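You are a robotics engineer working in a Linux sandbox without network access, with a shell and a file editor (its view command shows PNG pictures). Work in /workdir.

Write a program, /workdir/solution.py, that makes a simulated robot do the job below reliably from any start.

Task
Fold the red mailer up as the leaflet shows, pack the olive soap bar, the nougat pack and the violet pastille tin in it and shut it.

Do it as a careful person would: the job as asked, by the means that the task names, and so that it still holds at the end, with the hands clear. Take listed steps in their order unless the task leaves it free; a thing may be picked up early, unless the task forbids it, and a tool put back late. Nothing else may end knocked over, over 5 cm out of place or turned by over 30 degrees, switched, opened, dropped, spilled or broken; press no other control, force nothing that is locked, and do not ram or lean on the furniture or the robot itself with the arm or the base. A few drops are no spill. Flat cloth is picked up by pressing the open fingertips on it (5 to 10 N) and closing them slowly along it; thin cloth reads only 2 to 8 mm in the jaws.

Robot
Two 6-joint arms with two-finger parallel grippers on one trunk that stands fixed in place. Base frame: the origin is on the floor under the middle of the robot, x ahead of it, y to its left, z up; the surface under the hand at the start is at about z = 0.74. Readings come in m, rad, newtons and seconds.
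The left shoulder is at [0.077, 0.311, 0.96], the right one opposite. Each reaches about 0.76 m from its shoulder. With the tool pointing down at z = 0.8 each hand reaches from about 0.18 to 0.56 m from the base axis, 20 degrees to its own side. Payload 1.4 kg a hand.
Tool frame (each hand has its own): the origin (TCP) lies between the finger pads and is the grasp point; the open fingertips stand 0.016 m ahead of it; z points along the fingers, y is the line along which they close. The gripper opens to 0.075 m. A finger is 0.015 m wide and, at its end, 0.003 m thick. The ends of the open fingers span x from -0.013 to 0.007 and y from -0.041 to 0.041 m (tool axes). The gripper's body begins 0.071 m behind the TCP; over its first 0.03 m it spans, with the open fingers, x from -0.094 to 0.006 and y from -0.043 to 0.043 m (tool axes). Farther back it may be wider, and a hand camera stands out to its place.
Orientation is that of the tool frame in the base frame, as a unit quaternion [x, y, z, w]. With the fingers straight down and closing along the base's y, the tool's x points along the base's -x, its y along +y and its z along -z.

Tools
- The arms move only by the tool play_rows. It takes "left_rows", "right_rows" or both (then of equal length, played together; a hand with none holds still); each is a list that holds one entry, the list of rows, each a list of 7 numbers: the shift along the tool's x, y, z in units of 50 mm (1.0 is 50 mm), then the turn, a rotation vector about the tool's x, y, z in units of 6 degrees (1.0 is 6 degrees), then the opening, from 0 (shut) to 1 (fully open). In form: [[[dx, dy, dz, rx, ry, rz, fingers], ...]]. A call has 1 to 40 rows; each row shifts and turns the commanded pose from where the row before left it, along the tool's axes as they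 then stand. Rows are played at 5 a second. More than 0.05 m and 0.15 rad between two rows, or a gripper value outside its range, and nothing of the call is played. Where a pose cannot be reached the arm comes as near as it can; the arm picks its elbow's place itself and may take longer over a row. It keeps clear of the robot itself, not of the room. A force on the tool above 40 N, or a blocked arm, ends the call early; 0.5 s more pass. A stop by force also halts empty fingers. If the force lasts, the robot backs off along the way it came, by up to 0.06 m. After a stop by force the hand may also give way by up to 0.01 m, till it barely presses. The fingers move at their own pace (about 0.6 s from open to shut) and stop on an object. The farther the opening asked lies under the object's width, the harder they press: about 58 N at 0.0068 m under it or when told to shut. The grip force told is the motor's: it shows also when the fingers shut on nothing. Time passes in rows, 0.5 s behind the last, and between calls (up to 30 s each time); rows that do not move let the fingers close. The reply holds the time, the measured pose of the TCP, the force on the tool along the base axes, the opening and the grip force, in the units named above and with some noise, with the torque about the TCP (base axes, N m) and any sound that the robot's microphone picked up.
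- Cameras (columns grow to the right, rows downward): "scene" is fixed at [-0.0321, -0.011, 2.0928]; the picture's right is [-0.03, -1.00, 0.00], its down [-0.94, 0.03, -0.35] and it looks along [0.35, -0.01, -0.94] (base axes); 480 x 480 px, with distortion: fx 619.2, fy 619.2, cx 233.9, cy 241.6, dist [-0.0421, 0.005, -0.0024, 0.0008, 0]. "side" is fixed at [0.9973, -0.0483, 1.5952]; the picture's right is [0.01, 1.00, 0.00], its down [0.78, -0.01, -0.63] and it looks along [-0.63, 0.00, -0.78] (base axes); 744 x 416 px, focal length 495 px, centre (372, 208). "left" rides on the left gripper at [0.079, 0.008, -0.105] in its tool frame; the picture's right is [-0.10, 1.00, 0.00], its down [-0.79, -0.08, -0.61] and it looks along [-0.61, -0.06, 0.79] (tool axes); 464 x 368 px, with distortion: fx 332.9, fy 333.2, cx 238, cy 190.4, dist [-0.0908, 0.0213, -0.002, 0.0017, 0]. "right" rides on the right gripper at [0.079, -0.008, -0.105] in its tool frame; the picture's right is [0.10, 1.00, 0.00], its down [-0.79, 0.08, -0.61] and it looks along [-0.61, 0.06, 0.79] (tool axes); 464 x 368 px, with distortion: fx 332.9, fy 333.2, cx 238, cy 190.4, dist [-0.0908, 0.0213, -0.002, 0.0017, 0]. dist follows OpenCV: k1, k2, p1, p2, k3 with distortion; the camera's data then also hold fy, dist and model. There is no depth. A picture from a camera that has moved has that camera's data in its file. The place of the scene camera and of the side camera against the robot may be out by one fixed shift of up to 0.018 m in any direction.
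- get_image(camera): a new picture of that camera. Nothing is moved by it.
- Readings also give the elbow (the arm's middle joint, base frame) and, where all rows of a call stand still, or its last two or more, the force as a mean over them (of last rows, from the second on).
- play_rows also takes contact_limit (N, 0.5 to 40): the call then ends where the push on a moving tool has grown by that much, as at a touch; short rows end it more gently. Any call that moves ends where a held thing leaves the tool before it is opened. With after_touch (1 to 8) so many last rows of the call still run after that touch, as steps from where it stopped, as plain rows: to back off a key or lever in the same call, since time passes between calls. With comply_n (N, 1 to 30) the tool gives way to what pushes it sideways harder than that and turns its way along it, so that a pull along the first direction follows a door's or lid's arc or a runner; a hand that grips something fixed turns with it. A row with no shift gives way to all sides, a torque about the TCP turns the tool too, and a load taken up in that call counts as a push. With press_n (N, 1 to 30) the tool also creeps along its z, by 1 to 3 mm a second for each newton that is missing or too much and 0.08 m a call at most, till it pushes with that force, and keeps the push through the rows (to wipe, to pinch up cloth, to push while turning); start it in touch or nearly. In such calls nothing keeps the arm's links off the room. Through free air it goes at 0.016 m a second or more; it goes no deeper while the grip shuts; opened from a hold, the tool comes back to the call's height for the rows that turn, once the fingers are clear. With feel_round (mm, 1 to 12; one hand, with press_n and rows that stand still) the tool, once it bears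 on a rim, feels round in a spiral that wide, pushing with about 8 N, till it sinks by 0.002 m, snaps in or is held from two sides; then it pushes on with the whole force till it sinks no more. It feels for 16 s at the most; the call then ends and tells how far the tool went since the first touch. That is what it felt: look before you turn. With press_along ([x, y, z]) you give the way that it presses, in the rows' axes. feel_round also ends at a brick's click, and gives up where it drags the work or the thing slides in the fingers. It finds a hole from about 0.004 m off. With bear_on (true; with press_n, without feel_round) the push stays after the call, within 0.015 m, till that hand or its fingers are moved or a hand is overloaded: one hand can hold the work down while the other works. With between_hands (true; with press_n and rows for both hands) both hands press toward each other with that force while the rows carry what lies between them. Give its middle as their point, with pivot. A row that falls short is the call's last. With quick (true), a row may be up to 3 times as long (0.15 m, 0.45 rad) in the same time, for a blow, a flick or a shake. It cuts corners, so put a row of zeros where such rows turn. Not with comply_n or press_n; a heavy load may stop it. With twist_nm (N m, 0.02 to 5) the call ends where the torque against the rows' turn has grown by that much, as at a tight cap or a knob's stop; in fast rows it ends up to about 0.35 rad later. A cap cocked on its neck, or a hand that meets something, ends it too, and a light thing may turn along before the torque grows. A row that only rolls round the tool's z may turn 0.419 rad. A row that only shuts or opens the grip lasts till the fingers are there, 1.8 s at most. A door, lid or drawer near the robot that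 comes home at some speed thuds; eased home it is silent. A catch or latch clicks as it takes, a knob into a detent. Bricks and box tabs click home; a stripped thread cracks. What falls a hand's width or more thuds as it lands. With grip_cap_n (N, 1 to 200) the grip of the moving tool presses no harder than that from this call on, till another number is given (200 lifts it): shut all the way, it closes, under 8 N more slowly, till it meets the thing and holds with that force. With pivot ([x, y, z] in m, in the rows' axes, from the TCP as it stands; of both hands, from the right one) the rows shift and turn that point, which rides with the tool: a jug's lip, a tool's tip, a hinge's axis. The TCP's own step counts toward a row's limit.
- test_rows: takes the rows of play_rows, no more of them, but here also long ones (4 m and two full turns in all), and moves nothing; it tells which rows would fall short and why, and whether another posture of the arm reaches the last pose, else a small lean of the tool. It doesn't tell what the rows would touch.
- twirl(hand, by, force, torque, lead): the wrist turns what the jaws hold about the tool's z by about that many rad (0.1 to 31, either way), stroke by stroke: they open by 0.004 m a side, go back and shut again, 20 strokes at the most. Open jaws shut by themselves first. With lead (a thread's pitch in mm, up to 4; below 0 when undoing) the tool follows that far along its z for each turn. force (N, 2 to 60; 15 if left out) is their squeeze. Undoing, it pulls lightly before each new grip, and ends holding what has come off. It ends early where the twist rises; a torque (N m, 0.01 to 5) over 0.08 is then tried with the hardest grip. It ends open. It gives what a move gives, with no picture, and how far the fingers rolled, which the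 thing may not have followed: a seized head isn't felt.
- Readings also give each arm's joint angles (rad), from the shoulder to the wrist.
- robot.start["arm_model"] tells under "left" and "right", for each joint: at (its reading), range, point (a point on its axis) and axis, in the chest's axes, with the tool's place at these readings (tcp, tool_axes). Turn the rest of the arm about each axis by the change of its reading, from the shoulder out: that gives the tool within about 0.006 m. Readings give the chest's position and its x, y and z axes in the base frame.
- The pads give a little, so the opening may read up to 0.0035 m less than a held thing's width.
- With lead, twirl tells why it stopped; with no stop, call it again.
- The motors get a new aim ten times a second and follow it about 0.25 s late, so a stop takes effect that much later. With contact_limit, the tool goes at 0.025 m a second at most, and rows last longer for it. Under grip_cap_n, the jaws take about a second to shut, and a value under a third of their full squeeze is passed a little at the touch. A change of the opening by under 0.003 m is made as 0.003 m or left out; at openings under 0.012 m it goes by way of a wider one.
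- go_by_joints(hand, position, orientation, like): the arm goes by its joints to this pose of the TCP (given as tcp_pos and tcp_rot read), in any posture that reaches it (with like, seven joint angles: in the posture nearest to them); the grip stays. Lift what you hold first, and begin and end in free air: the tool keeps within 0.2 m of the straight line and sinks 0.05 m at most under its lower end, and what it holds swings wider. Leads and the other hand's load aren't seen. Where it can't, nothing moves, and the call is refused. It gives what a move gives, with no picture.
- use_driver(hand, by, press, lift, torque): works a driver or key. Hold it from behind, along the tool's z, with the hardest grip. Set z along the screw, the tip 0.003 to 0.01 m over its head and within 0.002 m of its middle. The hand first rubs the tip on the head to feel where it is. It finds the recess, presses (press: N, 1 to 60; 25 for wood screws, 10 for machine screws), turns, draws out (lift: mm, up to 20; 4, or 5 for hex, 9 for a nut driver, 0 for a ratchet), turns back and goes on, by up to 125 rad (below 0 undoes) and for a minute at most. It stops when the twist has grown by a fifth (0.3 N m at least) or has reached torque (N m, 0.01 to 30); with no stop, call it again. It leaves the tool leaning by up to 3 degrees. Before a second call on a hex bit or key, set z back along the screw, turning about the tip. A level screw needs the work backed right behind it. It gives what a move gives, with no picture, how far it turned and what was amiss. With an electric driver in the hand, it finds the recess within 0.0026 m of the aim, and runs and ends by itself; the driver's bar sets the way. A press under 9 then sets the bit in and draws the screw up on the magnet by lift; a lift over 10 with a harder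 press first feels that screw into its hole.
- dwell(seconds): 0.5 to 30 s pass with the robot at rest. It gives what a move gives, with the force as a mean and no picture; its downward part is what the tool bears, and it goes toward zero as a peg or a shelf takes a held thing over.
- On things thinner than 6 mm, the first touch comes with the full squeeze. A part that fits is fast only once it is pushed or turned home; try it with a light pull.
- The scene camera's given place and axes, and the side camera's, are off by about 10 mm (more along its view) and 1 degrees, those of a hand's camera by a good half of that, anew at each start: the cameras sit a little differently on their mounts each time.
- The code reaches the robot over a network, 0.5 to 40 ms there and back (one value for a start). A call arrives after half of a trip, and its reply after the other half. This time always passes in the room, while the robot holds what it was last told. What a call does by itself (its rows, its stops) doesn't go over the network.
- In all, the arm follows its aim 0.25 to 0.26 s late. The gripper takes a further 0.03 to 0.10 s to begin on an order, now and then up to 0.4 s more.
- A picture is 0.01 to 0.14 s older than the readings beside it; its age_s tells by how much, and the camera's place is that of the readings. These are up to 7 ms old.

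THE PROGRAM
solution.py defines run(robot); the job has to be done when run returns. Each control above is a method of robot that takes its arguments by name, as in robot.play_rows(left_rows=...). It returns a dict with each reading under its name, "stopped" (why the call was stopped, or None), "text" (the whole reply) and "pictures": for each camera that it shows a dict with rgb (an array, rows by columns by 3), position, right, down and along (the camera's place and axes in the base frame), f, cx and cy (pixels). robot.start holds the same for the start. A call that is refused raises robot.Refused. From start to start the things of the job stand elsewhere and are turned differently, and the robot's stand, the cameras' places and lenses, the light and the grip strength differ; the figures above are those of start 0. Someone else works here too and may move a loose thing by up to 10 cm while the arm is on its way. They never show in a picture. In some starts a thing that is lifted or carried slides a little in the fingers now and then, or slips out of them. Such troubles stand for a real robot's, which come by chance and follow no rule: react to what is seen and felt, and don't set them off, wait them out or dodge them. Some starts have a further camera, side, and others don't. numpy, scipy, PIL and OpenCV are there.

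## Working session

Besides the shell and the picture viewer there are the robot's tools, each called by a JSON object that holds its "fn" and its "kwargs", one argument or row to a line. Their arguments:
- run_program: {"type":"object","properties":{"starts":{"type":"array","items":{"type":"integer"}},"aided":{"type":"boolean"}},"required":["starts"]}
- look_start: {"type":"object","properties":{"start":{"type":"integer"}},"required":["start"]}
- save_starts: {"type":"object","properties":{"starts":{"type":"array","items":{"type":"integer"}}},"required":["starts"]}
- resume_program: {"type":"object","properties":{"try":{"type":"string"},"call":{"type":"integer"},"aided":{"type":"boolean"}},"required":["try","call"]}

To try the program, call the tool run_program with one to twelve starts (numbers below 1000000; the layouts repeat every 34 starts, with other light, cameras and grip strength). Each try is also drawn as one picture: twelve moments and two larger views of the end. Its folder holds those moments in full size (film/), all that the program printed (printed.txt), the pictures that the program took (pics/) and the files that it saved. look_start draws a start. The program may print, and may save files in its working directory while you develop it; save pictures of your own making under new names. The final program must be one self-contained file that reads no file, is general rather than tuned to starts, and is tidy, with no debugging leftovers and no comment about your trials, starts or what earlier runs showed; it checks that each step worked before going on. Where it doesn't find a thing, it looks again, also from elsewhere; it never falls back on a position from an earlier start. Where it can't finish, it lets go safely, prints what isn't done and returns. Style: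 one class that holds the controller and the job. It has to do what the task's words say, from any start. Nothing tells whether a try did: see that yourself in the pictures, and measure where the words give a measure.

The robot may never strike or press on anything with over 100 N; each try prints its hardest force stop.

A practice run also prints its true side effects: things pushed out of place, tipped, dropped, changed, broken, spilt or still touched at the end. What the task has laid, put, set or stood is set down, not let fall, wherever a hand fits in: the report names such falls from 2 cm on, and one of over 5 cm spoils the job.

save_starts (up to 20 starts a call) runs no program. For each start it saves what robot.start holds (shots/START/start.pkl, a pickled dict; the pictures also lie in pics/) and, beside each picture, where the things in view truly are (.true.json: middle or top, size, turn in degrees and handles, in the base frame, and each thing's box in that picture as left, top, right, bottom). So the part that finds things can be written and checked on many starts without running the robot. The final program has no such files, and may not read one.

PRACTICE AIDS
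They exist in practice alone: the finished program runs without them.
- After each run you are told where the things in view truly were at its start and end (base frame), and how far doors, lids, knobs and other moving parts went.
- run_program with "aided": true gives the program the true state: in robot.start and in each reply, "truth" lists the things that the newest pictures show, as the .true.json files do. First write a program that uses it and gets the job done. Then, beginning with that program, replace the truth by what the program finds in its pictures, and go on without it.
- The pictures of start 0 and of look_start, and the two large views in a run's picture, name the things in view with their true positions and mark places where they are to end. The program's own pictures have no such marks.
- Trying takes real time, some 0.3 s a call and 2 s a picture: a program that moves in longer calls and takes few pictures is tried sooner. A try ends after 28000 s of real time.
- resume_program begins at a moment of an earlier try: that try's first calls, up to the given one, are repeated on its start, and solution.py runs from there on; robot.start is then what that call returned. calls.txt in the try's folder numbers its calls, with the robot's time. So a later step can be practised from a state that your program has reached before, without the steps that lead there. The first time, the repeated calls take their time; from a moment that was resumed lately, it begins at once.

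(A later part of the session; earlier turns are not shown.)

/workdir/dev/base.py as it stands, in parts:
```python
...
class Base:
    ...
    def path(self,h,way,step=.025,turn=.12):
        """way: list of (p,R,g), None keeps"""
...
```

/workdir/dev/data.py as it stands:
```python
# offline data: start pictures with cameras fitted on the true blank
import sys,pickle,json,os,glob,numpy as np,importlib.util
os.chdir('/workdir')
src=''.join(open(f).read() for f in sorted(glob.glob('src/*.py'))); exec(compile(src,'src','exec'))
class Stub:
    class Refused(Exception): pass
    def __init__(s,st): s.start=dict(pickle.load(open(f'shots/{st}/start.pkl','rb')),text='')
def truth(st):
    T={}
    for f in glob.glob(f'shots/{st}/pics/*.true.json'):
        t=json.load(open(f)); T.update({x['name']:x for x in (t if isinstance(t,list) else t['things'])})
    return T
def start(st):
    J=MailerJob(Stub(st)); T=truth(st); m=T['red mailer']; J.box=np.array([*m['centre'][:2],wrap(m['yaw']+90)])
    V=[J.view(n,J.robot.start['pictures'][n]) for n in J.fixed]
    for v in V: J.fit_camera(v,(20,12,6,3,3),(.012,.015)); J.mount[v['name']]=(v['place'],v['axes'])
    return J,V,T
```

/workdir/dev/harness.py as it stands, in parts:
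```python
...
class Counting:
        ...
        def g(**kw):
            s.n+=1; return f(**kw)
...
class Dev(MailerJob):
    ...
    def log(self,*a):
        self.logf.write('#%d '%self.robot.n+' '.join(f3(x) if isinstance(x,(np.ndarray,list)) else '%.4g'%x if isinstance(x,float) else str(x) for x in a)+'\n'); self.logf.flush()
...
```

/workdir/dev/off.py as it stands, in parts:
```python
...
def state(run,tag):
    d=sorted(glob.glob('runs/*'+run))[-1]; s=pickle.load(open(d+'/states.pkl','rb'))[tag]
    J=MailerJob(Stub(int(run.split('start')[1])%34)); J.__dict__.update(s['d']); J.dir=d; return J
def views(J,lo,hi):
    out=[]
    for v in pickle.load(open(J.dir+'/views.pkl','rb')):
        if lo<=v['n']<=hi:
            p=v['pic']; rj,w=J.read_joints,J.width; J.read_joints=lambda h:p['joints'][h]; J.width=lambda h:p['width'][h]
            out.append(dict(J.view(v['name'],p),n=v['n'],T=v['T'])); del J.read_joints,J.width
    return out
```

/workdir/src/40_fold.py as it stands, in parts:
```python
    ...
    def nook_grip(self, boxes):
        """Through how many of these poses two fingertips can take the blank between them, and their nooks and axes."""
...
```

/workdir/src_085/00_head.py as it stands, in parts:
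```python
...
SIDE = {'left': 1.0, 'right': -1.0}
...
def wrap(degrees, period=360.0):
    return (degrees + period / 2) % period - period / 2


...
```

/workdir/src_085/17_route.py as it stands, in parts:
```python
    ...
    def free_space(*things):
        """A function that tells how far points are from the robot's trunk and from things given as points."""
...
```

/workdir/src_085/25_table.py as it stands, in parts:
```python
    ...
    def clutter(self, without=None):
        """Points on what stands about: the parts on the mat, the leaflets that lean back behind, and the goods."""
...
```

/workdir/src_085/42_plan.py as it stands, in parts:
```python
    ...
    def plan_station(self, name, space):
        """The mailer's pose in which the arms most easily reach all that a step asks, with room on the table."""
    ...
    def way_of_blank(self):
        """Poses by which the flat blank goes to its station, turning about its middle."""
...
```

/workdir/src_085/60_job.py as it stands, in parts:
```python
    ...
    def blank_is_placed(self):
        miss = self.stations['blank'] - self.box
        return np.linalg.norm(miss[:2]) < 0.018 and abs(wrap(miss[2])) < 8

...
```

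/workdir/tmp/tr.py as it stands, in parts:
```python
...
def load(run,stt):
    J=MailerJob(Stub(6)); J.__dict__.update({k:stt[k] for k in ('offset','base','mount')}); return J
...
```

View /workdir/runs/088_start3403/film.png

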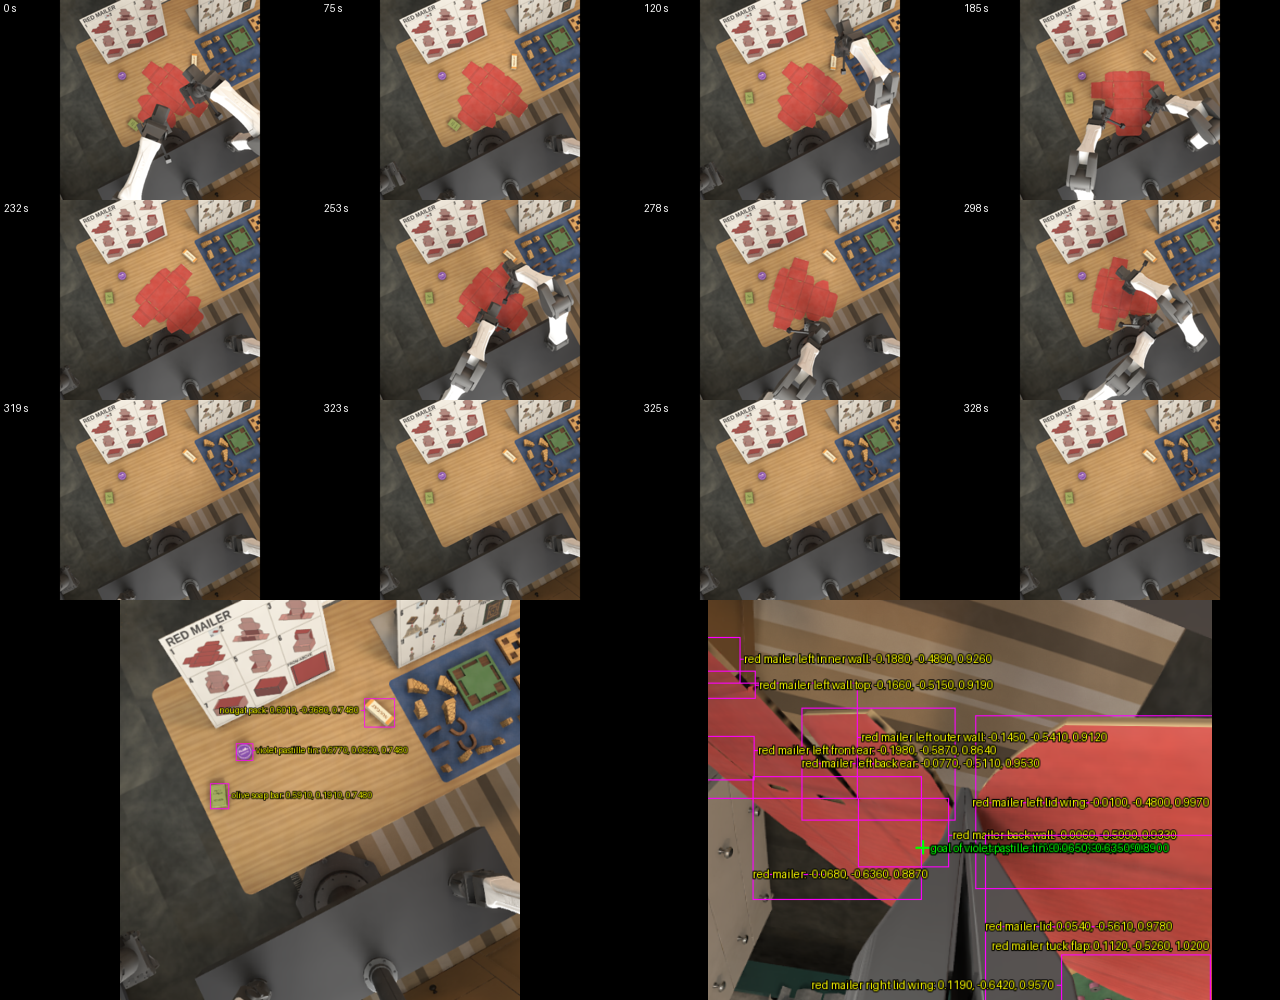

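```bash
cd /workdir && cat dev/dry.py; cat src/42_plan.py; cat tmp/rp.py; ls shots | tr '\n' ' '
```

```text
# dry.py layouts [variant]: kinematic dry run of the whole job (no robot); prints reach and clearance trouble per step
__name__='x'
exec(open('/workdir/dev/off.py').read())
import time
def setup(run):
    J=state(run,'2'); T=views(J,0,60)[-1]['T']; J.goods={n:np.array([*T[n]['centre'][:2],T[n]['yaw']+90]) for n in GOODS}; return J
import sys,traceback
class Dry(MailerJob):
    def note(s,t):
        if t not in s.notes: s.notes.append(t)
    def play(s,paths,lives=4,**o):
        n=max(map(len,paths.values())); who=sys._getframe(1).f_code.co_name
        f=sys._getframe(1)
        while f.f_code.co_name in('move','shift','grip','travel','come_to','park','let_go'): f=f.f_back
        who=f.f_code.co_name
        for i in range(n):
            for h,p in paths.items():
                s.goal[h]=(*p[min(i,len(p)-1)],FREE)[:4]; s.sent[h]=s.command(h,s.goal[h][0],s.goal[h][1],s.goal[h][3])
                j,m=s.motor_joints(h,*s.goal[h][:2])
                if m<0.0: s.bad[who+'.'+h[0]]=min(s.bad.get(who+'.'+h[0],(0,0)),(round(m,2),int(np.minimum(j-JOINT_LOW,JOINT_HIGH-j).argmin())+1))
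            a=s.apart({h:s.inverse(h,*s.sent[h])[0] for h in SIDE})
            if a<0: s.bad[who+'.apart']=min(s.bad.get(who+'.apart',(0,0)),(round(a,3),0))
            if s.seating and who=='seat_tabs' and (VAR!='prop' or s.goal[OTHER[s.seating]][0][2]>TABLE+.1 or any(s.latched.values())): s.latched[s.seating]=True
    def pose(s,h): return s.goal[h][:2] if hasattr(s,'goal') else super().pose(h)
    def width(s,h):
        n=sys._getframe(1).f_locals.get('name'); return GOODS[n][0] if n in GOODS else .003
    def wait(s,t): pass
    def look(s,n): return {'name':n}
    def fit_mailer(s,v,d):
        s.box=np.r_[s.box[:2],wrap(s.box[2])]; s.fold.update(s.locked_creases())
        if any(s.latched.values()): s.fold.update(back=89,front=90)
        if VAR=='pull' and sys._getframe(2).f_code.co_name=='lift_side' and 'outer' in d[0]: s.fold[d[0]]=13
    def gaze(s,*a,**k):
        v=super().gaze(*a,**k)
        if not v: s.note('nogaze:'+sys._getframe(2).f_code.co_name+a[0][0])
        elif len(a)>4 and a[4]: s.slopes.append(int(np.degrees(np.arccos(-(s.goal[a[0]][1]@[-.42,0,.91])[2]))))
        return v
    def find(s,n,views=None): s.goods[n]=s.goods.get(n,s.keep.get(n))
    def pull_nearer(s,n): s.note('pull'+n[0]); s.goods[n]=s.goods[n]+[-.1,0,0]
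    def spot(s,n,views,around=None,inside=False):
        if inside:
            p=PACKING[n]; off=np.array([-.03,0,0]) if VAR=='push' and sys._getframe(2).f_code.co_name=='pack' else 0
            return s.box+turn('z',s.box[2])@(np.array([p.a+p.slide,p.b,p.heading])+off)
        return s.goods[n]
    def recover(s,c): raise
    def gape(s,v): return 0
    def take_up_slack(s,h): pass
VAR=sys.argv[2] if len(sys.argv)>2 else ''
for k in [a.split(':')[0]+'_start'+s for a in sys.argv[1].split() for s in a.split(':')[1].split(',')]:
    J=setup(k); J.__class__=Dry; J.notes=[]; J.bad={}; J.keep=dict(J.goods); J.slopes=[]; t0=time.time()
    sp=J.free_space(*[J.clutter()]) if 0 else None
    g,J.goods=J.goods,{}; sp=J.free_space(J.clutter()); J.stations={n:J.plan_station(n,sp) for n in STATIONS}; J.goods=g
    try:
        import io
        with contextlib.redirect_stdout(io.StringIO()) as o: J.park(*SIDE); J.do()
        end=o.getvalue()[:8] if 'shut.' in o.getvalue() else o.getvalue()
    except Exception as e: end='ERR '+' < '.join(f.name for f in traceback.extract_tb(e.__traceback__)[:1:-1])+' '+repr(e)
    print(k,end,*J.notes,' '.join('%s%s/%d'%(a,*b) for a,b in J.bad.items()),J.slopes,'%.0fs'%(time.time()-t0),flush=True)

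    # ------------------------------------------------------------------ where the work is done

    def blank_outline(self, box, panels=PANELS):
        return np.vstack([self.rim[name][0][::3] for name in panels]) @ turn('z', box[2]).T + [*box[:2], 0]

    def ease_at(self, hand, boxes, tip, axes, space, card):
        """For the mailer at each of these poses: how easily a hand takes a pose on it, and by which joint angles."""
        turns, places = about(2, np.radians(boxes[:, 2])), boxes * [1, 1, 0]
        tip, axes = places + turns @ tip, turns @ axes
        joints = self.motor_joints(hand, tip, axes)[0]
        links = (self.forward(hand, joints + self.offset[hand])[2][:, 2:] - places[:, None]) @ turns
        clear = card.query(links)[0].min(axis=1) - 0.04
        return np.minimum(self.ease(hand, tip, axes, space), 0.1 + 12 * clear), joints

    def plan_station(self, name, space):
        """The mailer's pose in which the arms most easily reach all that a step asks, with room on the table."""
        headings, sweep, aside, standing, worker, holding, working = STATIONS[name]
        m = -1 if name.startswith('right') else 1
        hands = (OTHER[worker], worker)[::m]
        xs, ys = np.arange(0.33, 0.49, 0.01), np.arange(-0.13, 0.131, 0.01)
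        boxes = np.array(list(itertools.product(xs, ys, headings))) * [1, 1, m]
        card = KDTree(self.card_points(np.zeros(3), {**dict.fromkeys(PANELS, 0), 'back': 85 * standing}))
        margins, joints, footing = [], {}, [(-0.045, 0.09, 0), (-0.045, -0.09, 0)]
        for hand, poses in zip(hands, (holding, working)):
            for pose in np.reshape(poses, (-1, 6)) * [0.001, 0.001 * m, 0.001, m, 1, m]:
                ease, joints[hand] = self.ease_at(hand, boxes, pose[:3] + TABLE * UP, self.lean(*pose[3:]), space, card)
                margins += [ease, 0.2 + 10 * self.apart(joints)] if len(joints) > 1 and name != 'packing' else [ease]
                footing += [pose[:3]] * int(pose[2] < 0.005)
        outline = np.vstack([PANELS[panel][3] for panel in PANELS if name == 'blank' or 'inner' in panel])
        for points, edges, turns in ((np.array(footing), slice(4), [0]), (outline, slice(2, 4), sweep)):
            for turned in turns:
                placed = points @ about(2, -np.radians(boxes[:, 2] + turned)) + (boxes * [1, 1, 0])[:, None]
                margins.append(0.1 + 15 * self.room_on_table(placed)[edges].min(axis=(0, 2)))
        usual = [0.41, (self.left + self.right) / 2 + aside, boxes[:, 2].mean()]
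        strain = (np.maximum(0.3 - np.array(margins), 0) ** 3).sum(axis=0)
        return boxes[(strain + (boxes - usual) ** 2 @ [0.3, 0.5, 2e-5]).argmin()]

    def way_of_blank(self):
        """Poses by which the flat blank goes to its station, turning about its middle."""
        middle, goal = np.array([0.043, 0, 0]), self.stations['blank']
        start, end = (box[:2] + (turn('z', box[2]) @ middle)[:2] for box in (self.box, goal))
        turns = self.box[2] + wrap(goal[2] - self.box[2]) * np.linspace(0, 1, 25)
        way = []
        for t, heading in zip(np.linspace(0, 1, 25), turns):
            box = np.r_[start + (end - start) * t - (turn('z', heading) @ middle)[:2], heading]
            _, _, mat, leaflet = np.minimum(self.room_on_table(self.blank_outline(box)).min(axis=1) - 0.015, 0)
            way.append(box + np.array([leaflet, -mat, 0]) * (0 < t < 1))
        return way

    def clear_of_work(self, points, steps):
        """How far points on the table keep from what the mailer, and the fingers at its edges, sweep in these steps."""
        def local(boxes):
            return np.array([(points[..., :2] - box[:2]) @ turn('z', box[2])[:2, :2] for box in boxes])

        way = self.way_of_blank() if 'blank' in steps else [self.box]
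        a, b = np.moveaxis(local(self.between([way[-1], *map(self.stations.get, steps)], [0.02, 0.02, 6])), -1, 0)
        gaps = [np.hypot(np.maximum(np.abs(a) - 0.056, 0), np.maximum(np.abs(b) - 0.226, 0))]
        if 'blank' in steps:
            gaps.append(-self.depth_in_blank(local(way)))
        for step, finger in {'blank': (-0.135, 0.03), 'right wall': (0.008, -0.24), 'left wall': (0.008, 0.24)}.items():
            if step in steps:
                gaps.append(np.linalg.norm(local([self.stations[step]]) - finger, axis=-1) - 0.022)
        return np.vstack(gaps).min(axis=0)
import sys,glob,os,json,pickle,numpy as np
from PIL import Image
exec(''.join(open(f).read() for f in sorted(glob.glob('/workdir/src/*.py'))))
n=sys.argv[1]; d=f'/workdir/runs/086_start{n}/pics/'
class R: start=pickle.load(open(f'/workdir/shots/{n}/start.pkl','rb'))
fs={c:[f for f in sorted(glob.glob(d+f'*_{c}.png')) if not os.path.basename(f).startswith('000')] for c in('scene','side','left','right')}
class J(MailerJob):
    def travel(s,*a): pass
    def park(s,*a): pass
    def viewpoints(s,h,c): return [0]*6
    def look(s,c,f=None):
        f=f or fs[c].pop(0); p=dict(R.start['pictures'][c]); p.update({k:v for k,v in json.load(open(f[:-3]+'json')).items() if k in('position','right','down','along')}); p['rgb']=np.array(Image.open(f).convert('RGB'))
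        s.reading=dict(s.reading)
        for h in SIDE:
            if h==c:
                pl,ax=s.stated_pose(p); tool=ax@M[c][1].T; q=s.inverse(c,pl-tool@M[c][0],tool)[0]
            else: q=s.inverse(h,np.array([.25,.44*SIDE[h],.97]),TOOL_DOWN)[0]
            s.reading[f'{h}_joint angles']=np.insert(q,2,0); s.reading[f'{h}_grip_width']=.075
        return s.view(c,p)
j=J(R); M=dict(j.mount); j.calibrate(); np.set_printoptions(precision=3,suppress=True,linewidth=200)
print(n,'box',j.box,'near',j.near,'L',j.left,'R',j.right,'far',j.far[::20,1],'station',j.stations['blank'])
def at(k): 
    j.fit_mailer([j.look(c,glob.glob(d+f'{k+i:03d}_{c}.png')[0]) for i,c in enumerate(('scene','side'))],())
for k in map(int,sys.argv[2:]):
    try: at(k)
    except Hindered as e: print(e)
    w=np.array(j.way_of_blank()); l,g=j.nook_grip(w); print(k,'box',j.box,'lasts',l,'end',w[max(l-1,0)],g and {h:g[h][0] for h in g}); print('   way',*w[::4])
0 1 10 1000 1001 1002 1003 1004 1005 1006 1007 11 12 123456 13 14 15 16 17 18 19 2 20 21 22 23 24 25 26 27 28 29 3 30 31 32 33 4 5 500001 51234 6 6813 6814 6833 7 700003 77777 8 9 999999 
```

```bash
cd /workdir && cat src/17_route.py; cat src/22_track.py
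```

```text
    # ------------------------------------------------------------------ finding a way

    def card_points(self, box=None, fold=None):
        """Points all over the mailer."""
        flat = {name: np.linspace(rim, rim.mean(axis=0), 12).reshape(-1, 3) for name, (rim, _) in self.rim.items()}
        return np.vstack([flat[name] @ axes.T + origin for name, (axes, origin) in self.frames(box, fold).items()])

    @staticmethod
    def free_space(*things):
        """A function that tells how far points are from the robot's trunk and from things given as points."""
        cell, corner, shape = 0.008, np.array([0.0, -0.72, TABLE]), (110, 180, 44)

        def cells(points):
            indices = np.clip(np.round((points - corner) / cell).astype(int), 0, np.array(shape) - 1)
            return tuple(np.moveaxis(indices, -1, 0))

        free = np.ones(shape, bool)
        free[cells(np.vstack(things))] = free[:21, 36:145, 10:17] = False
        distance = distance_transform_edt(free, sampling=cell).astype('f')
        return lambda points: distance[cells(points)]

    def surroundings(self, without=None):
        """The free space round the mailer, the goods but one, and all else."""
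        return self.free_space(self.clutter(without), self.card_points())

    def ease(self, hand, tip, axes, space):
        """How easily (rad) a hand takes poses; below zero where it can't, or where its body would touch something."""
        joints, room = self.motor_joints(hand, tip, axes)
        body = tip[..., None, :] + self.body_points()[::2] @ np.swapaxes(axes, -1, -2)
        links = self.forward(hand, joints + self.offset[hand])[2][..., 2:, :]
        clear = np.minimum(space(body).min(axis=-1), space(links).min(axis=-1) - 0.04)
        return np.min([room, 12 * (clear - 0.007), 50 * (body[..., 2].min(axis=-1) - TABLE - 0.004)], axis=0)

    def apart(self, joints):
        """How far the two arms keep from each other at these angles of their motors."""
        (left, radii), (right, _) = (self.bulk(hand, joints[hand]) for hand in SIDE)
        gaps = np.linalg.norm(left[..., :, None, :] - right[..., None, :, :], axis=-1) - radii[:, None] - radii
        return gaps.min(axis=(-1, -2))

    def bulk(self, hand, joints):
        """Centres and radii of the balls by which the robot keeps its arms apart."""
        tip, axes, chain = self.forward(hand, joints)
        on_hand = np.array([(-0.045, 0, -0.13), (-0.045, 0, -0.09), (-0.08, 0, -0.09), (-0.01, 0, -0.09),
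                            (0.04, 0, -0.13), (0.08, 0, -0.125), (-0.02, 0, -0.045), (0, 0, -0.01)])
        centres = np.concatenate([ON_ARM @ chain, tip[..., None, :] + on_hand @ np.swapaxes(axes, -1, -2)], axis=-2)
        return centres, np.array([40, 40, 40, 68, 68, 37, 53, 53, 30, 30, 18, 18, 22, 16]) / 1000

    def clearance(self, hand, joints, opening, space):
        """How far the arm keeps from everything at each set of the motors' angles, limits of the joints included."""
        shift, tilt = self.base[hand]
        tip, axes, chain = self.forward(hand, joints + self.offset[hand])
        shell = np.vstack([self.finger_points(opening)[::13], self.body_points()[::3]])
        if self.load and self.load.hand == hand:
            shell = np.vstack([shell, self.load.underside[::2]])
        points = (tip[..., None, :] + shell @ np.swapaxes(axes, -1, -2)) @ tilt.T + shift
        links = ON_ARM @ chain @ tilt.T + shift
        mine, radii = self.bulk(hand, joints)
        apart = self.apart({hand: joints, OTHER[hand]: self.inverse(OTHER[hand], *self.sent[OTHER[hand]])[0]})
        upper_arm = np.linspace(chain[..., 0, :], chain[..., 1, :], 4, axis=-2)
        folded = np.linalg.norm(mine[..., 6:, None, :] - upper_arm[..., None, :, :], axis=-1) - radii[6:, None] - 0.04
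        room = np.minimum(joints - JOINT_LOW, JOINT_HIGH - joints).min(axis=-1)
        return np.min([space(points).min(axis=-1), points[..., 2].min(axis=-1) - TABLE, apart, 0.015 + room / 3,
                       space(links).min(axis=-1) - 0.04, folded.min(axis=(-1, -2))], axis=0)

    def route(self, hand, end, margin=0.04):
        """Poses along a smooth way through the joints to a pose, bent so that it keeps clear, and a load low."""
        first, last = (self.motor_joints(hand, *pose[:2])[0] for pose in (self.goal[hand], end))
        space, opening = self.surroundings(), max(self.goal[hand][2], end[2])
        t = np.linspace(0, 1, 31)[:, None]
        bows = np.sin(np.pi * t * [1, 2, 3]) / [1, 2, 3]

        def judge(bends):
            ways = first + t * (last - first) + bows @ bends
            steps = np.linalg.norm(np.gradient(ways, axis=-2) * [1, 1, 1, 0.5, 0.4, 0.2], axis=-1)
            clear = self.clearance(hand, ways, opening, space)
            high = np.maximum(self.forward(hand, ways)[0][..., 2] - TABLE - 0.11, 0) * bool(self.load)
            near = np.maximum(1 - clear / margin, 0) ** 3
            return ways, (steps + 400 * (steps + 0.02) * near + 4 * high).sum(axis=-1), clear

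        way, cost, clear = judge(np.zeros((3, 6)))
        wanted = np.minimum(min(clear[0], clear[-1]) - 0.004 + 0.3 * np.minimum(t, 1 - t)[:, 0], 0.7 * margin)
        for spread in (0.25, 0.45, 0.7):
            if (clear >= wanted).all():
                break
            mean = np.zeros((3, 6))
            for _ in range(7):
                trials = np.vstack([mean + spread * self.chance.normal(size=(79, 3, 6)), [mean]])
                ways, costs, clears = judge(trials)
                best = np.argsort(costs)[:10]
                mean, spread = trials[best].mean(axis=0), 0.02 + trials[best].std(axis=0)
                if costs[best[0]] < cost:
                    way, cost, clear = ways[best[0]], costs[best[0]], clears[best[0]]
        if clear.min() < min(0.008, clear[0] - 0.005, clear[-1] - 0.005):
            raise Hindered(f'the {hand} hand finds no clear way')
        poses = [self.true_pose(hand, joints) for joints in way]
        pace = np.cumsum([0] + [max(np.linalg.norm(b[0] - a[0]) / np.clip(gap, 0.02, 0.04),
                                    np.linalg.norm(spin_of(a[1].T @ b[1])) / 0.13, 1e-6)
                                for a, b, gap in zip(poses, poses[1:], clear)])
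        marks = np.linspace(0, pace[-1], int(pace[-1]) + 2)[1:]
        return [(*self.true_pose(hand, joints), end[2], FREE)
                for joints in np.array([np.interp(marks, pace, column) for column in way.T]).T]

    def travel(self, hand, pose, approach=FREE):
        """Goes by a clear way to where the approach begins, and from there straight on to a pose."""
        tips = np.linspace(pose[0] - approach, pose[0], 2 + int(np.linalg.norm(approach) / 0.02))
        self.play({hand: self.route(hand, (tips[0], *pose[1:])) + [(tip, *pose[1:3]) for tip in tips]})

    def park(self, *hands):
        """Takes hands out of the way, and far round where a fixed camera looks in from their side."""
        for hand in hands:
            s = SIDE[hand]
            swing = turn('z', 80 * s * any(s * self.mount[name][0][1] > 0.35 for name in self.fixed))
            place = [0.06, 0.3 * s, 0.97] + swing @ [0.19, 0.14 * s, 0]
            if np.linalg.norm(self.goal[hand][0] - place) > 0.001:
                self.travel(hand, (place, swing @ TOOL_DOWN, self.goal[hand][2]))
                self.take_up_slack(hand)

    # ------------------------------------------------------------------ following the mailer

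    def locked_creases(self):
        """The creases that the walls whose tabs have clicked home keep square."""
        parts = ('outer', 'top', 'inner', 'front ear', 'back ear')
        locked = {f'{side} {part}': 90.0 for side in SIDE if self.latched[side] for part in parts}
        return locked and {**locked, 'front': 90.0, 'back': 89.0}

    def overlap(self, views, box, fold):
        """The area (m^2, all views together) that is red inside the model's silhouette, less the area that isn't."""
        frames = self.frames(box, fold)
        return sum(float(cv2.sumElems(view['evidence'] * self.silhouette(view, frames))[0]) for view in views)

    def scan_creases(self, views, panels, expected):
        """Tries each of these creases at all angles; where the views can't tell, it stays as expected.

        The silhouette tells, and so does a panel's pale cut edge. A tilted floor leaves the back wall flat."""
        def merit(fold, panel):
            axes, origin = self.frames(fold=fold)[panel]
            rim = self.rim[panel][0] @ axes.T + origin
            cut = sum(self.sample(view['cut'], self.project(view, rim)).sum() for view in views)
            surprise = min(abs(fold[panel] - expected[panel]) / 30, 1)
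            return self.overlap(views, self.box, fold) + 3e-5 * cut - 1.2e-4 * surprise

        for panel in panels:
            sweep = np.arange(-10 * (panel != 'floor'), self.most(panel) + 1, 5.0)
            folds = [{**self.fold, panel: angle, **({'back': angle} if panel == 'floor' and angle else {})}
                     for angle in np.r_[expected[panel], self.fold[panel], sweep]]
            self.fold = max(folds, key=lambda fold: merit(fold, panel))

    @staticmethod
    def most(panel):
        """The largest angle that a crease is looked for at."""
        return 90 if panel in ('floor', 'front', 'back') or 'outer' in panel else 95 if panel == 'lid' else 135

    def scan_table(self, views, turned=48):
        """Looks for the mailer, folded as expected, round its expected place and turned by up to so much."""
        view, half = views[0], 70
        middle = self.at(0, 0, 0.03)
        per_metre = (self.project(view, middle + np.eye(3)[:2] / 100) - self.project(view, middle)) * 100
        padded = cv2.copyMakeBorder(view['evidence'], half, half, half, half, cv2.BORDER_CONSTANT, value=0)
        boxes = [self.box]
        for heading in self.box[2] + np.arange(-turned, turned + 1, 6):
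            shape = self.silhouette(view, self.frames([*self.box[:2], heading])).astype('f')
            pixel = cv2.minMaxLoc(cv2.matchTemplate(padded, shape, cv2.TM_CCORR))[3]
            boxes.append(np.r_[self.box[:2] + np.linalg.solve(per_metre.T, np.array(pixel) - half), heading])
        self.box = max(boxes, key=lambda box: self.overlap(views, box, self.fold) + 3e-4 * (box is boxes[0]))

    def fit_edges(self, views, doubtful):
        """Fits the mailer's pose and its creases to the edges of the red, each as freely as it is in doubt."""
        panels = [panel for panel in PANELS if panel != 'floor' and panel not in self.locked_creases()
                  and (panel in doubtful or self.fold['back' if panel == 'lid' else panel] > 15)]
        most = [self.most(panel) for panel in panels]
        start = np.r_[self.box, [self.fold[panel] for panel in panels]]
        slack = np.r_[0.006, 0.006, 3, [8 if panel in doubtful else 3 for panel in panels]]

        def frames(state):
            return self.frames(state[:3], {**self.fold, **dict(zip(panels, state[3:]))})

        def errors(state):
            placed = frames(state)
            edges = [self.robust(self.misfit(view, placed, found) / noise) / 2 for view, found, noise in matches]
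            return np.concatenate([*edges, (state - start) / slack, np.maximum(state[3:] - most, 0)])

        state = start
        for reach in (7, 4, 2.5):
            matches = [(view, self.edges(view, frames(state), reach * view['zoom']), reach * view['zoom'] / 4)
                       for view in views]
            state = least_squares(errors, state, x_scale=slack, max_nfev=8).x
        self.box = np.r_[state[:2], wrap(state[2])]
        self.fold.update(zip(panels, np.minimum(state[3:], most)))

    def weigh(self, view):
        """Adds to a view what each pixel says for the mailer being there, and where thin pale lines cross the red."""
        pixel = np.linalg.norm(self.at(0, 0, 0.03) - view['place']) / view['f']
        zoom = max(1, 0.0015 / pixel)
        thin, wide = (np.ones((2 * int(1.5 * zoom) + more,) * 2, 'u1') for more in (1, 3))
        closed = cv2.morphologyEx((view['red'] | view['hidden']).astype('u1'), cv2.MORPH_CLOSE, wide)
        outside = ~binary_fill_holes(closed)
        well_in, well_out = (cv2.erode(part.astype('u1'), thin) for part in (~outside, outside))
        evidence = view['red'] * well_in - (0.5 + 0.5 * view['ground']) * well_out
        cut = (cv2.morphologyEx(view['red_green'], cv2.MORPH_BLACKHAT, wide) > 0.2) & ~outside & ~view['hidden']
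        view.update(zoom=zoom, evidence=(evidence * pixel ** 2).astype('f'), ground=closed == 0,
                    cut=cv2.blur(cv2.dilate(cut.astype('f'), thin), wide.shape))

    def fit_mailer(self, views, doubtful):
        """Fits the model to the views from its expected pose, then from wider searches till it agrees with them."""
        for view in views:
            self.weigh(view)
        locked = self.locked_creases()
        box, expected, fits = self.box, {**self.fold, **locked}, []
        doubtful = [panel for panel in doubtful if panel not in locked]
        for turned in (0, 48, 180):
            self.box, self.fold = box, dict(expected)
            if turned:
                self.scan_table(views, turned)
            self.scan_creases(views, doubtful, expected)
            self.scan_table(views)
            self.scan_creases(views, doubtful, expected)
            self.fit_edges(views, doubtful)
            fits.append((self.overlap(views, self.box, self.fold) - 2e-6 * turned, self.box, self.fold))
            _, self.box, self.fold = max(fits, key=lambda fit: fit[0])
            agreement = self.agreement(views)
            if agreement > 0.93 and (turned or not doubtful):
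                return
        if agreement < 0.7:
            self.box, self.fold = box, expected
            raise Hindered('the mailer does not look as it should')

    def agreement(self, views):
        """One where the views show red all over the model's silhouette, zero where they do so on half of it."""
        covered = np.concatenate([view['evidence'][self.silhouette(view, self.frames()) > 0] for view in views])
        return covered.sum() / (np.abs(covered).sum() + 1e-4)

    def track(self, *doubtful, hand=None):
        """Looks where the mailer is and how it is folded; the creases named may be far from what was expected."""
        self.fit_mailer([self.look(name) for name in self.fixed + [hand] * bool(hand)], doubtful)

    def inspect(self, hands, place, yaws, slope, *doubtful):
        """As track, with a close look by each of these hands, which then stand clear; gives what they saw.

        The place (a, b, z) to look at and the yaws to look along are given for the left hand."""
        views = []
        for hand in hands:
            s = SIDE[hand]
            views.append(self.gaze(hand, self.at(*np.multiply(place, [1, s, 1])), [0.26, 0.3],
                                   self.box[2] + s * np.array(yaws), slope))
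            self.park(hand)
        views = list(filter(None, views))
        self.fit_mailer([self.look(name) for name in self.fixed] + views, doubtful)
        return views
```

```bash
cd /workdir && cat dev/off.py; python3 - <<'E'
import glob,re,os
best={}
for d in sorted(glob.glob('runs/*_start*')):
    n=int(d.split('start')[1])
    if os.path.exists(d+'/log.txt') and glob.glob(d+'/*2.pkl'): best[n%34]=os.path.basename(d)
print(len(best),best)
E
ls runs/088_start6833 | head -30; nproc
```

```text
# offline job in the state that a run saved: J=state('070_start18','26')
exec(open('/workdir/dev/data.py').read())
def state(run,tag):
    d=sorted(glob.glob('runs/*'+run))[-1]; s=pickle.load(open(d+'/states.pkl','rb'))[tag]
    J=MailerJob(Stub(int(run.split('start')[1])%34)); J.__dict__.update(s['d']); J.dir=d; return J
def views(J,lo,hi):
    out=[]
    for v in pickle.load(open(J.dir+'/views.pkl','rb')):
        if lo<=v['n']<=hi:
            p=v['pic']; rj,w=J.read_joints,J.width; J.read_joints=lambda h:p['joints'][h]; J.width=lambda h:p['width'][h]
            out.append(dict(J.view(v['name'],p),n=v['n'],T=v['T'])); del J.read_joints,J.width
    return out
0 {}
calls.txt
film
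film.png
fits.pkl
log.txt
pics
printed.txt
solution.py
states.pkl
texts.txt
trace.txt
views.pkl
2
```

```bash
cd /workdir && cat dev/data.py | head -40; python3 - <<'E'
import glob,re,os,pickle
best={}
for d in sorted(glob.glob('runs/*_start*')):
    n=int(d.split('start')[1])
    if int(d[5:8])>=76 and os.path.exists(d+'/states.pkl') and os.path.exists(d+'/views.pkl'):
        try: s=pickle.load(open(d+'/states.pkl','rb'))
        except Exception as e: print(d,e); continue
        if '2' in s: best[n%34]=os.path.basename(d)
print(len(best),dict(sorted(best.items())))
E
```

```text
# offline data: start pictures with cameras fitted on the true blank
import sys,pickle,json,os,glob,numpy as np,importlib.util
os.chdir('/workdir')
src=''.join(open(f).read() for f in sorted(glob.glob('src/*.py'))); exec(compile(src,'src','exec'))
class Stub:
    class Refused(Exception): pass
    def __init__(s,st): s.start=dict(pickle.load(open(f'shots/{st}/start.pkl','rb')),text='')
def truth(st):
    T={}
    for f in glob.glob(f'shots/{st}/pics/*.true.json'):
        t=json.load(open(f)); T.update({x['name']:x for x in (t if isinstance(t,list) else t['things'])})
    return T
def start(st):
    J=MailerJob(Stub(st)); T=truth(st); m=T['red mailer']; J.box=np.array([*m['centre'][:2],wrap(m['yaw']+90)])
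    V=[J.view(n,J.robot.start['pictures'][n]) for n in J.fixed]
    for v in V: J.fit_camera(v,(20,12,6,3,3),(.012,.015)); J.mount[v['name']]=(v['place'],v['axes'])
    return J,V,T
29 {0: '084_start0', 1: '088_start6801', 3: '088_start3403', 4: '076_start4', 5: '088_start6805', 7: '083_start41', 9: '088_start3409', 10: '084_start10', 11: '088_start6811', 12: '088_start6812', 13: '088_start6813', 14: '088_start6814', 15: '083_start15', 16: '088_start6816', 17: '083_start51', 19: '088_start6819', 20: '076_start20', 21: '084_start21', 22: '084_start22', 23: '084_start23', 24: '084_start24', 25: '084_start25', 26: '084_start26', 27: '084_start27', 29: '084_start29', 30: '084_start30', 31: '084_start31', 32: '088_start3432', 33: '088_start6833'}
```

```bash
cd /workdir && cat > dev/grips.py <<'E'
# grips.py [layouts]: the grips that the planner takes to bring each layout's blank to its station
__name__='x'
exec(open('/workdir/dev/off.py').read())
best={}
for d in sorted(glob.glob('runs/*_start*')):
    n=int(d.split('start')[1])
    if int(d[5:8])>=70 and os.path.exists(d+'/states.pkl') and os.path.exists(d+'/views.pkl'):
        if '2' in pickle.load(open(d+'/states.pkl','rb')): best[n%34]=os.path.basename(d)
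sel=[int(x) for x in sys.argv[1].split(',')] if len(sys.argv)>1 and sys.argv[1]!='.' else sorted(best)
if len(sys.argv)>2: exec(sys.argv[2])
for n in sel:
    J=state(best[n],'2'); J.goods={}; out=[]
    sp=J.free_space(J.clutter()); J.stations['blank']=J.plan_station('blank',sp)
    print(n,'(%.0f %.0f %.0f)'%(J.box[0]*1e3,J.box[1]*1e3,J.box[2]),end=' ')
    for k in range(8):
        if J.blank_is_placed(): break
        way=np.array(J.way_of_blank()); l,g=J.nook_grip(way)
        if l<3: print('STUCK',end=' '); break
        J.box=way[l-1].copy(); J.box[2]=wrap(J.box[2])
        print('|',*['%s%d,%d/%.0f'%(h[0],*g[h][0][:2],np.degrees(np.arccos(-g[h][1][2,2]))) for h in SIDE],'->%.0f'%J.box[2],end=' ')
    print(flush=True)
E
export OMP_NUM_THREADS=1; (python3 dev/grips.py . > tmp/g1.txt 2>&1 &) ; python3 dev/grips.py . 'NOOKS[:]=[n for n in NOOKS if n[0]!=121.5]' > tmp/g2.txt 2>&1; sleep 20; cat tmp/g1.txt; echo; cat tmp/g2.txt
```

```text
0 (357 -85 -1) | l-61,145/0 r61,-145/0 ->-66 
1 (399 63 28) | l-61,145/0 r61,-145/12 ->-66 
2 (308 -10 -18) | l-61,145/0 r61,-145/0 ->-66 
3 (457 -190 114) | l121,-106/24 r121,106/12 ->-66 
4 (473 91 -34) | l-61,145/0 r61,-145/0 ->-66 
5 (390 12 -18) | l-61,145/0 r61,-145/0 ->-66 
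6 (415 -80 -0) | l-61,145/0 r61,-145/0 ->-66 
7 (360 35 -15) | l-61,145/0 r61,-145/0 ->-66 
8 (434 68 14) | l-61,145/0 r61,-145/12 ->-66 
9 (508 111 -114) | l-61,145/34 r121,-106/0 ->-66 
10 (326 45 4) | l121,106/34 r223,-84/12 ->-62 
11 (528 -88 163) | l121,-106/24 r121,106/24 ->-66 
12 (461 -246 88) | l61,145/24 r-61,-145/12 ->-66 
13 (482 33 155) | l121,-106/12 r121,106/34 ->-66 
14 (528 -178 166) | l121,-106/24 r121,106/24 ->-66 
15 (354 -54 29) | l61,145/12 r-61,-145/0 ->-66 
16 (332 4 6) | l-61,145/0 r61,-145/0 ->-66 
17 (444 1 -13) | l-61,145/0 r121,-106/0 ->-66 
18 (463 78 -5) | l-61,145/12 r121,-106/24 ->-70 
19 (391 -47 -9) | l-61,145/0 r61,-145/0 ->-66 
20 (384 35 -13) | l-61,145/0 r61,-145/0 ->-66 
21 (335 -104 -12) | l-61,145/0 r61,-145/0 ->-66 
22 (450 -53 -9) | l-61,145/0 r121,-106/0 ->-66 
23 (406 74 -8) | l-61,145/0 r61,-145/0 ->-66 
24 (376 -58 -16) | l-61,145/0 r61,-145/0 ->-66 
25 (387 -15 -20) | l-61,145/0 r61,-145/0 ->-66 
26 (413 -55 -15) | l-61,145/12 r61,-145/0 ->-66 
27 (454 23 -6) | l-61,145/0 r121,-106/12 ->-66 
28 (482 -129 -22) | l-61,145/12 r121,-106/0 ->-66 
29 (370 33 -91) | l-61,145/0 r121,-106/0 ->-66 
30 (399 -76 -7) | l-61,145/12 r121,-106/0 ->-66 
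31 (431 69 -40) | l-61,145/0 r61,-145/0 ->-66 
32 (498 -54 -117) | l121,-106/34 r121,106/12 ->-66 
33 (490 -77 100) | l121,106/24 r121,-106/24 ->-66 

0 (357 -85 -1) | l-61,145/0 r61,-145/0 ->-66 
1 (399 63 28) | l-61,145/0 r61,-145/12 ->-66 
2 (308 -10 -18) | l-61,145/0 r61,-145/0 ->-66 
3 (457 -190 114) | l61,-145/24 r-61,145/34 ->-111 | l-61,145/34 r223,-84/0 ->-66 
4 (473 91 -34) | l-61,145/0 r61,-145/0 ->-66 
5 (390 12 -18) | l-61,145/0 r61,-145/0 ->-66 
6 (415 -80 -0) | l-61,145/0 r61,-145/0 ->-66 
7 (360 35 -15) | l-61,145/0 r61,-145/0 ->-66 
8 (434 68 14) | l-61,145/0 r61,-145/12 ->-66 
9 (508 111 -114) | l-61,145/24 r223,-84/0 ->-66 
10 (326 45 4) | l61,145/24 r61,-145/12 ->-62 
11 (528 -88 163) | l61,-145/12 r-61,145/34 ->-88 | l-61,145/12 r223,-84/0 ->-66 
12 (461 -246 88) | l61,145/24 r-61,-145/12 ->-66 
13 (482 33 155) | l-61,-145/24 r61,145/24 ->-78 | l-61,145/12 r61,-145/0 ->-66 
14 (528 -178 166) | l61,-145/24 r-61,145/34 ->-98 | l-61,145/34 r223,-84/0 ->-66 
15 (354 -54 29) | l61,145/12 r-61,-145/0 ->-66 
16 (332 4 6) | l-61,145/0 r61,-145/0 ->-66 
17 (444 1 -13) | l-61,145/0 r61,-145/0 ->-66 
18 (463 78 -5) | l-61,145/12 r61,-145/0 ->-56 | l-61,145/12 r223,-84/0 ->-70 
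19 (391 -47 -9) | l-61,145/0 r61,-145/0 ->-66 
20 (384 35 -13) | l-61,145/0 r61,-145/0 ->-66 
21 (335 -104 -12) | l-61,145/0 r61,-145/0 ->-66 
22 (450 -53 -9) | l-61,145/0 r61,-145/0 ->-66 
23 (406 74 -8) | l-61,145/0 r61,-145/0 ->-66 
24 (376 -58 -16) | l-61,145/0 r61,-145/0 ->-66 
25 (387 -15 -20) | l-61,145/0 r61,-145/0 ->-66 
26 (413 -55 -15) | l-61,145/12 r61,-145/0 ->-66 
27 (454 23 -6) | l-61,145/0 r223,-84/34 ->-66 
28 (482 -129 -22) | l-61,145/12 r223,-84/24 ->-66 
29 (370 33 -91) | l-61,145/0 r223,-84/0 ->-66 
30 (399 -76 -7) | l-61,145/12 r223,-84/12 ->-66 
31 (431 69 -40) | l-61,145/0 r61,-145/0 ->-66 
32 (498 -54 -117) | l-112,0/12 r61,145/24 ->-66 
33 (490 -77 100) | l61,145/24 r-112,0/24 ->-66 
```

```bash
cd /workdir && dev/lg 088 3409 | cut -c1-700 | head -5; cat dev/tr | head -30; dev/tr 088_start3409 63 82 l | cut -c1-200; ls runs/088_start3409/pics | head -70 | tr '\n' ' '
```

```text
== 088_start3409
#36 5 moving nougat pack aside
#63 6 turning blank | NOOKS l(-61.5, 145.5) ax[.4 -.4 -.8] r(121.5, -106) ax[0 0 -1] -114->-66 | = B(508 111 -114) | = B(508 111 -114) | = B(498 111 -107) d(7 -5 -5) | drag 17 l(-4 18 z0) r(-1 -1 z-0) off(9 -7 -5) | = B(501 103 -104) d(27 -16 -14) | drag 57 l(-19 57 z1) r(-2 -0 z1) off(29 -17 -14) | = B(546 36 -105) d(45 -67 -2) tilt2
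#84 7 moving nougat pack aside | o noug unseen ss | o noug unseen s | o noug unseen s | o noug unseen l | o noug unseen l | o noug unseen r | o noug unseen r
#95 !! While moving the nougat pack aside: the nougat pack is nowhere to be seen | = B(546 36 -105) tilt2
#!/bin/bash
# tr RUN_startN from to [hand letter]
awk -v a=$2 -v b=$3 -v h=$4 '{n=substr($1,2)+0} n>=a&&n<=b&&(h==""||$2==h)' /workdir/runs/*$1/trace.txt
#64 l at [-69 157 16] err [0 1 4] F [-0 1 1] cmdF [0 0 0] w 0.0
#65 l at [-68 157 15] err [1 2 3] F [-3 9 -1] cmdF [0 0 0] w 0.0
#66 l at [-68 151 5] err [1 -4 -7] F [-1 3 -0] cmdF [0 0 0] w 0.0
#67 l at [-71 158 14] err [-2 3 2] F [-3 11 -3] cmdF [0 0 0] w 0.0
#70 l at [-71 156 11] err [-2 1 -1] F [1 -1 -1] cmdF [0 0 0] w 0.0
#73 l at [-63 149 -2] err [-4 4 -2] F [-4 9 1] cmdF [2 -2 -4] w 0.0
#74 l at [-53 145 0] err [6 0 0] F [1 4 4] cmdF [0 -4 -4] w 0.0
#77 l at [-45 138 1] err [15 -6 1] F [2 4 3] cmdF [0 -4 -4] w 0.0
#80 l at [-88 96 43] err [-2 3 2] F [-1 4 -1] cmdF [0 0 0] w 0.0
000_left.json 000_left.png 000_right.json 000_right.png 000_scene.json 000_scene.png 000_side.json 000_side.png 004_scene.json 004_scene.png 005_side.json 005_side.png 008_left.json 008_left.png 010_left.json 010_left.png 013_left.json 013_left.png 015_left.json 015_left.png 018_left.json 018_left.png 020_left.json 020_left.png 025_right.json 025_right.png 027_right.json 027_right.png 030_right.json 030_right.png 032_right.json 032_right.png 035_right.json 035_right.png 037_right.json 037_right.png 040_scene.json 040_scene.png 041_side.json 041_side.png 042_scene.json 042_scene.png 043_side.json 043_side.png 044_scene.json 044_scene.png 045_side.json 045_side.png 046_scene.json 046_scene.png 047_side.json 047_side.png 050_right.json 050_right.png 076_scene.json 076_scene.png 077_side.json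 077_side.png 083_scene.json 083_scene.png 084_side.json 084_side.png 087_scene.json 087_scene.png 088_side.json 088_side.png 091_scene.json 091_scene.png 092_side.json 092_side.png 
```

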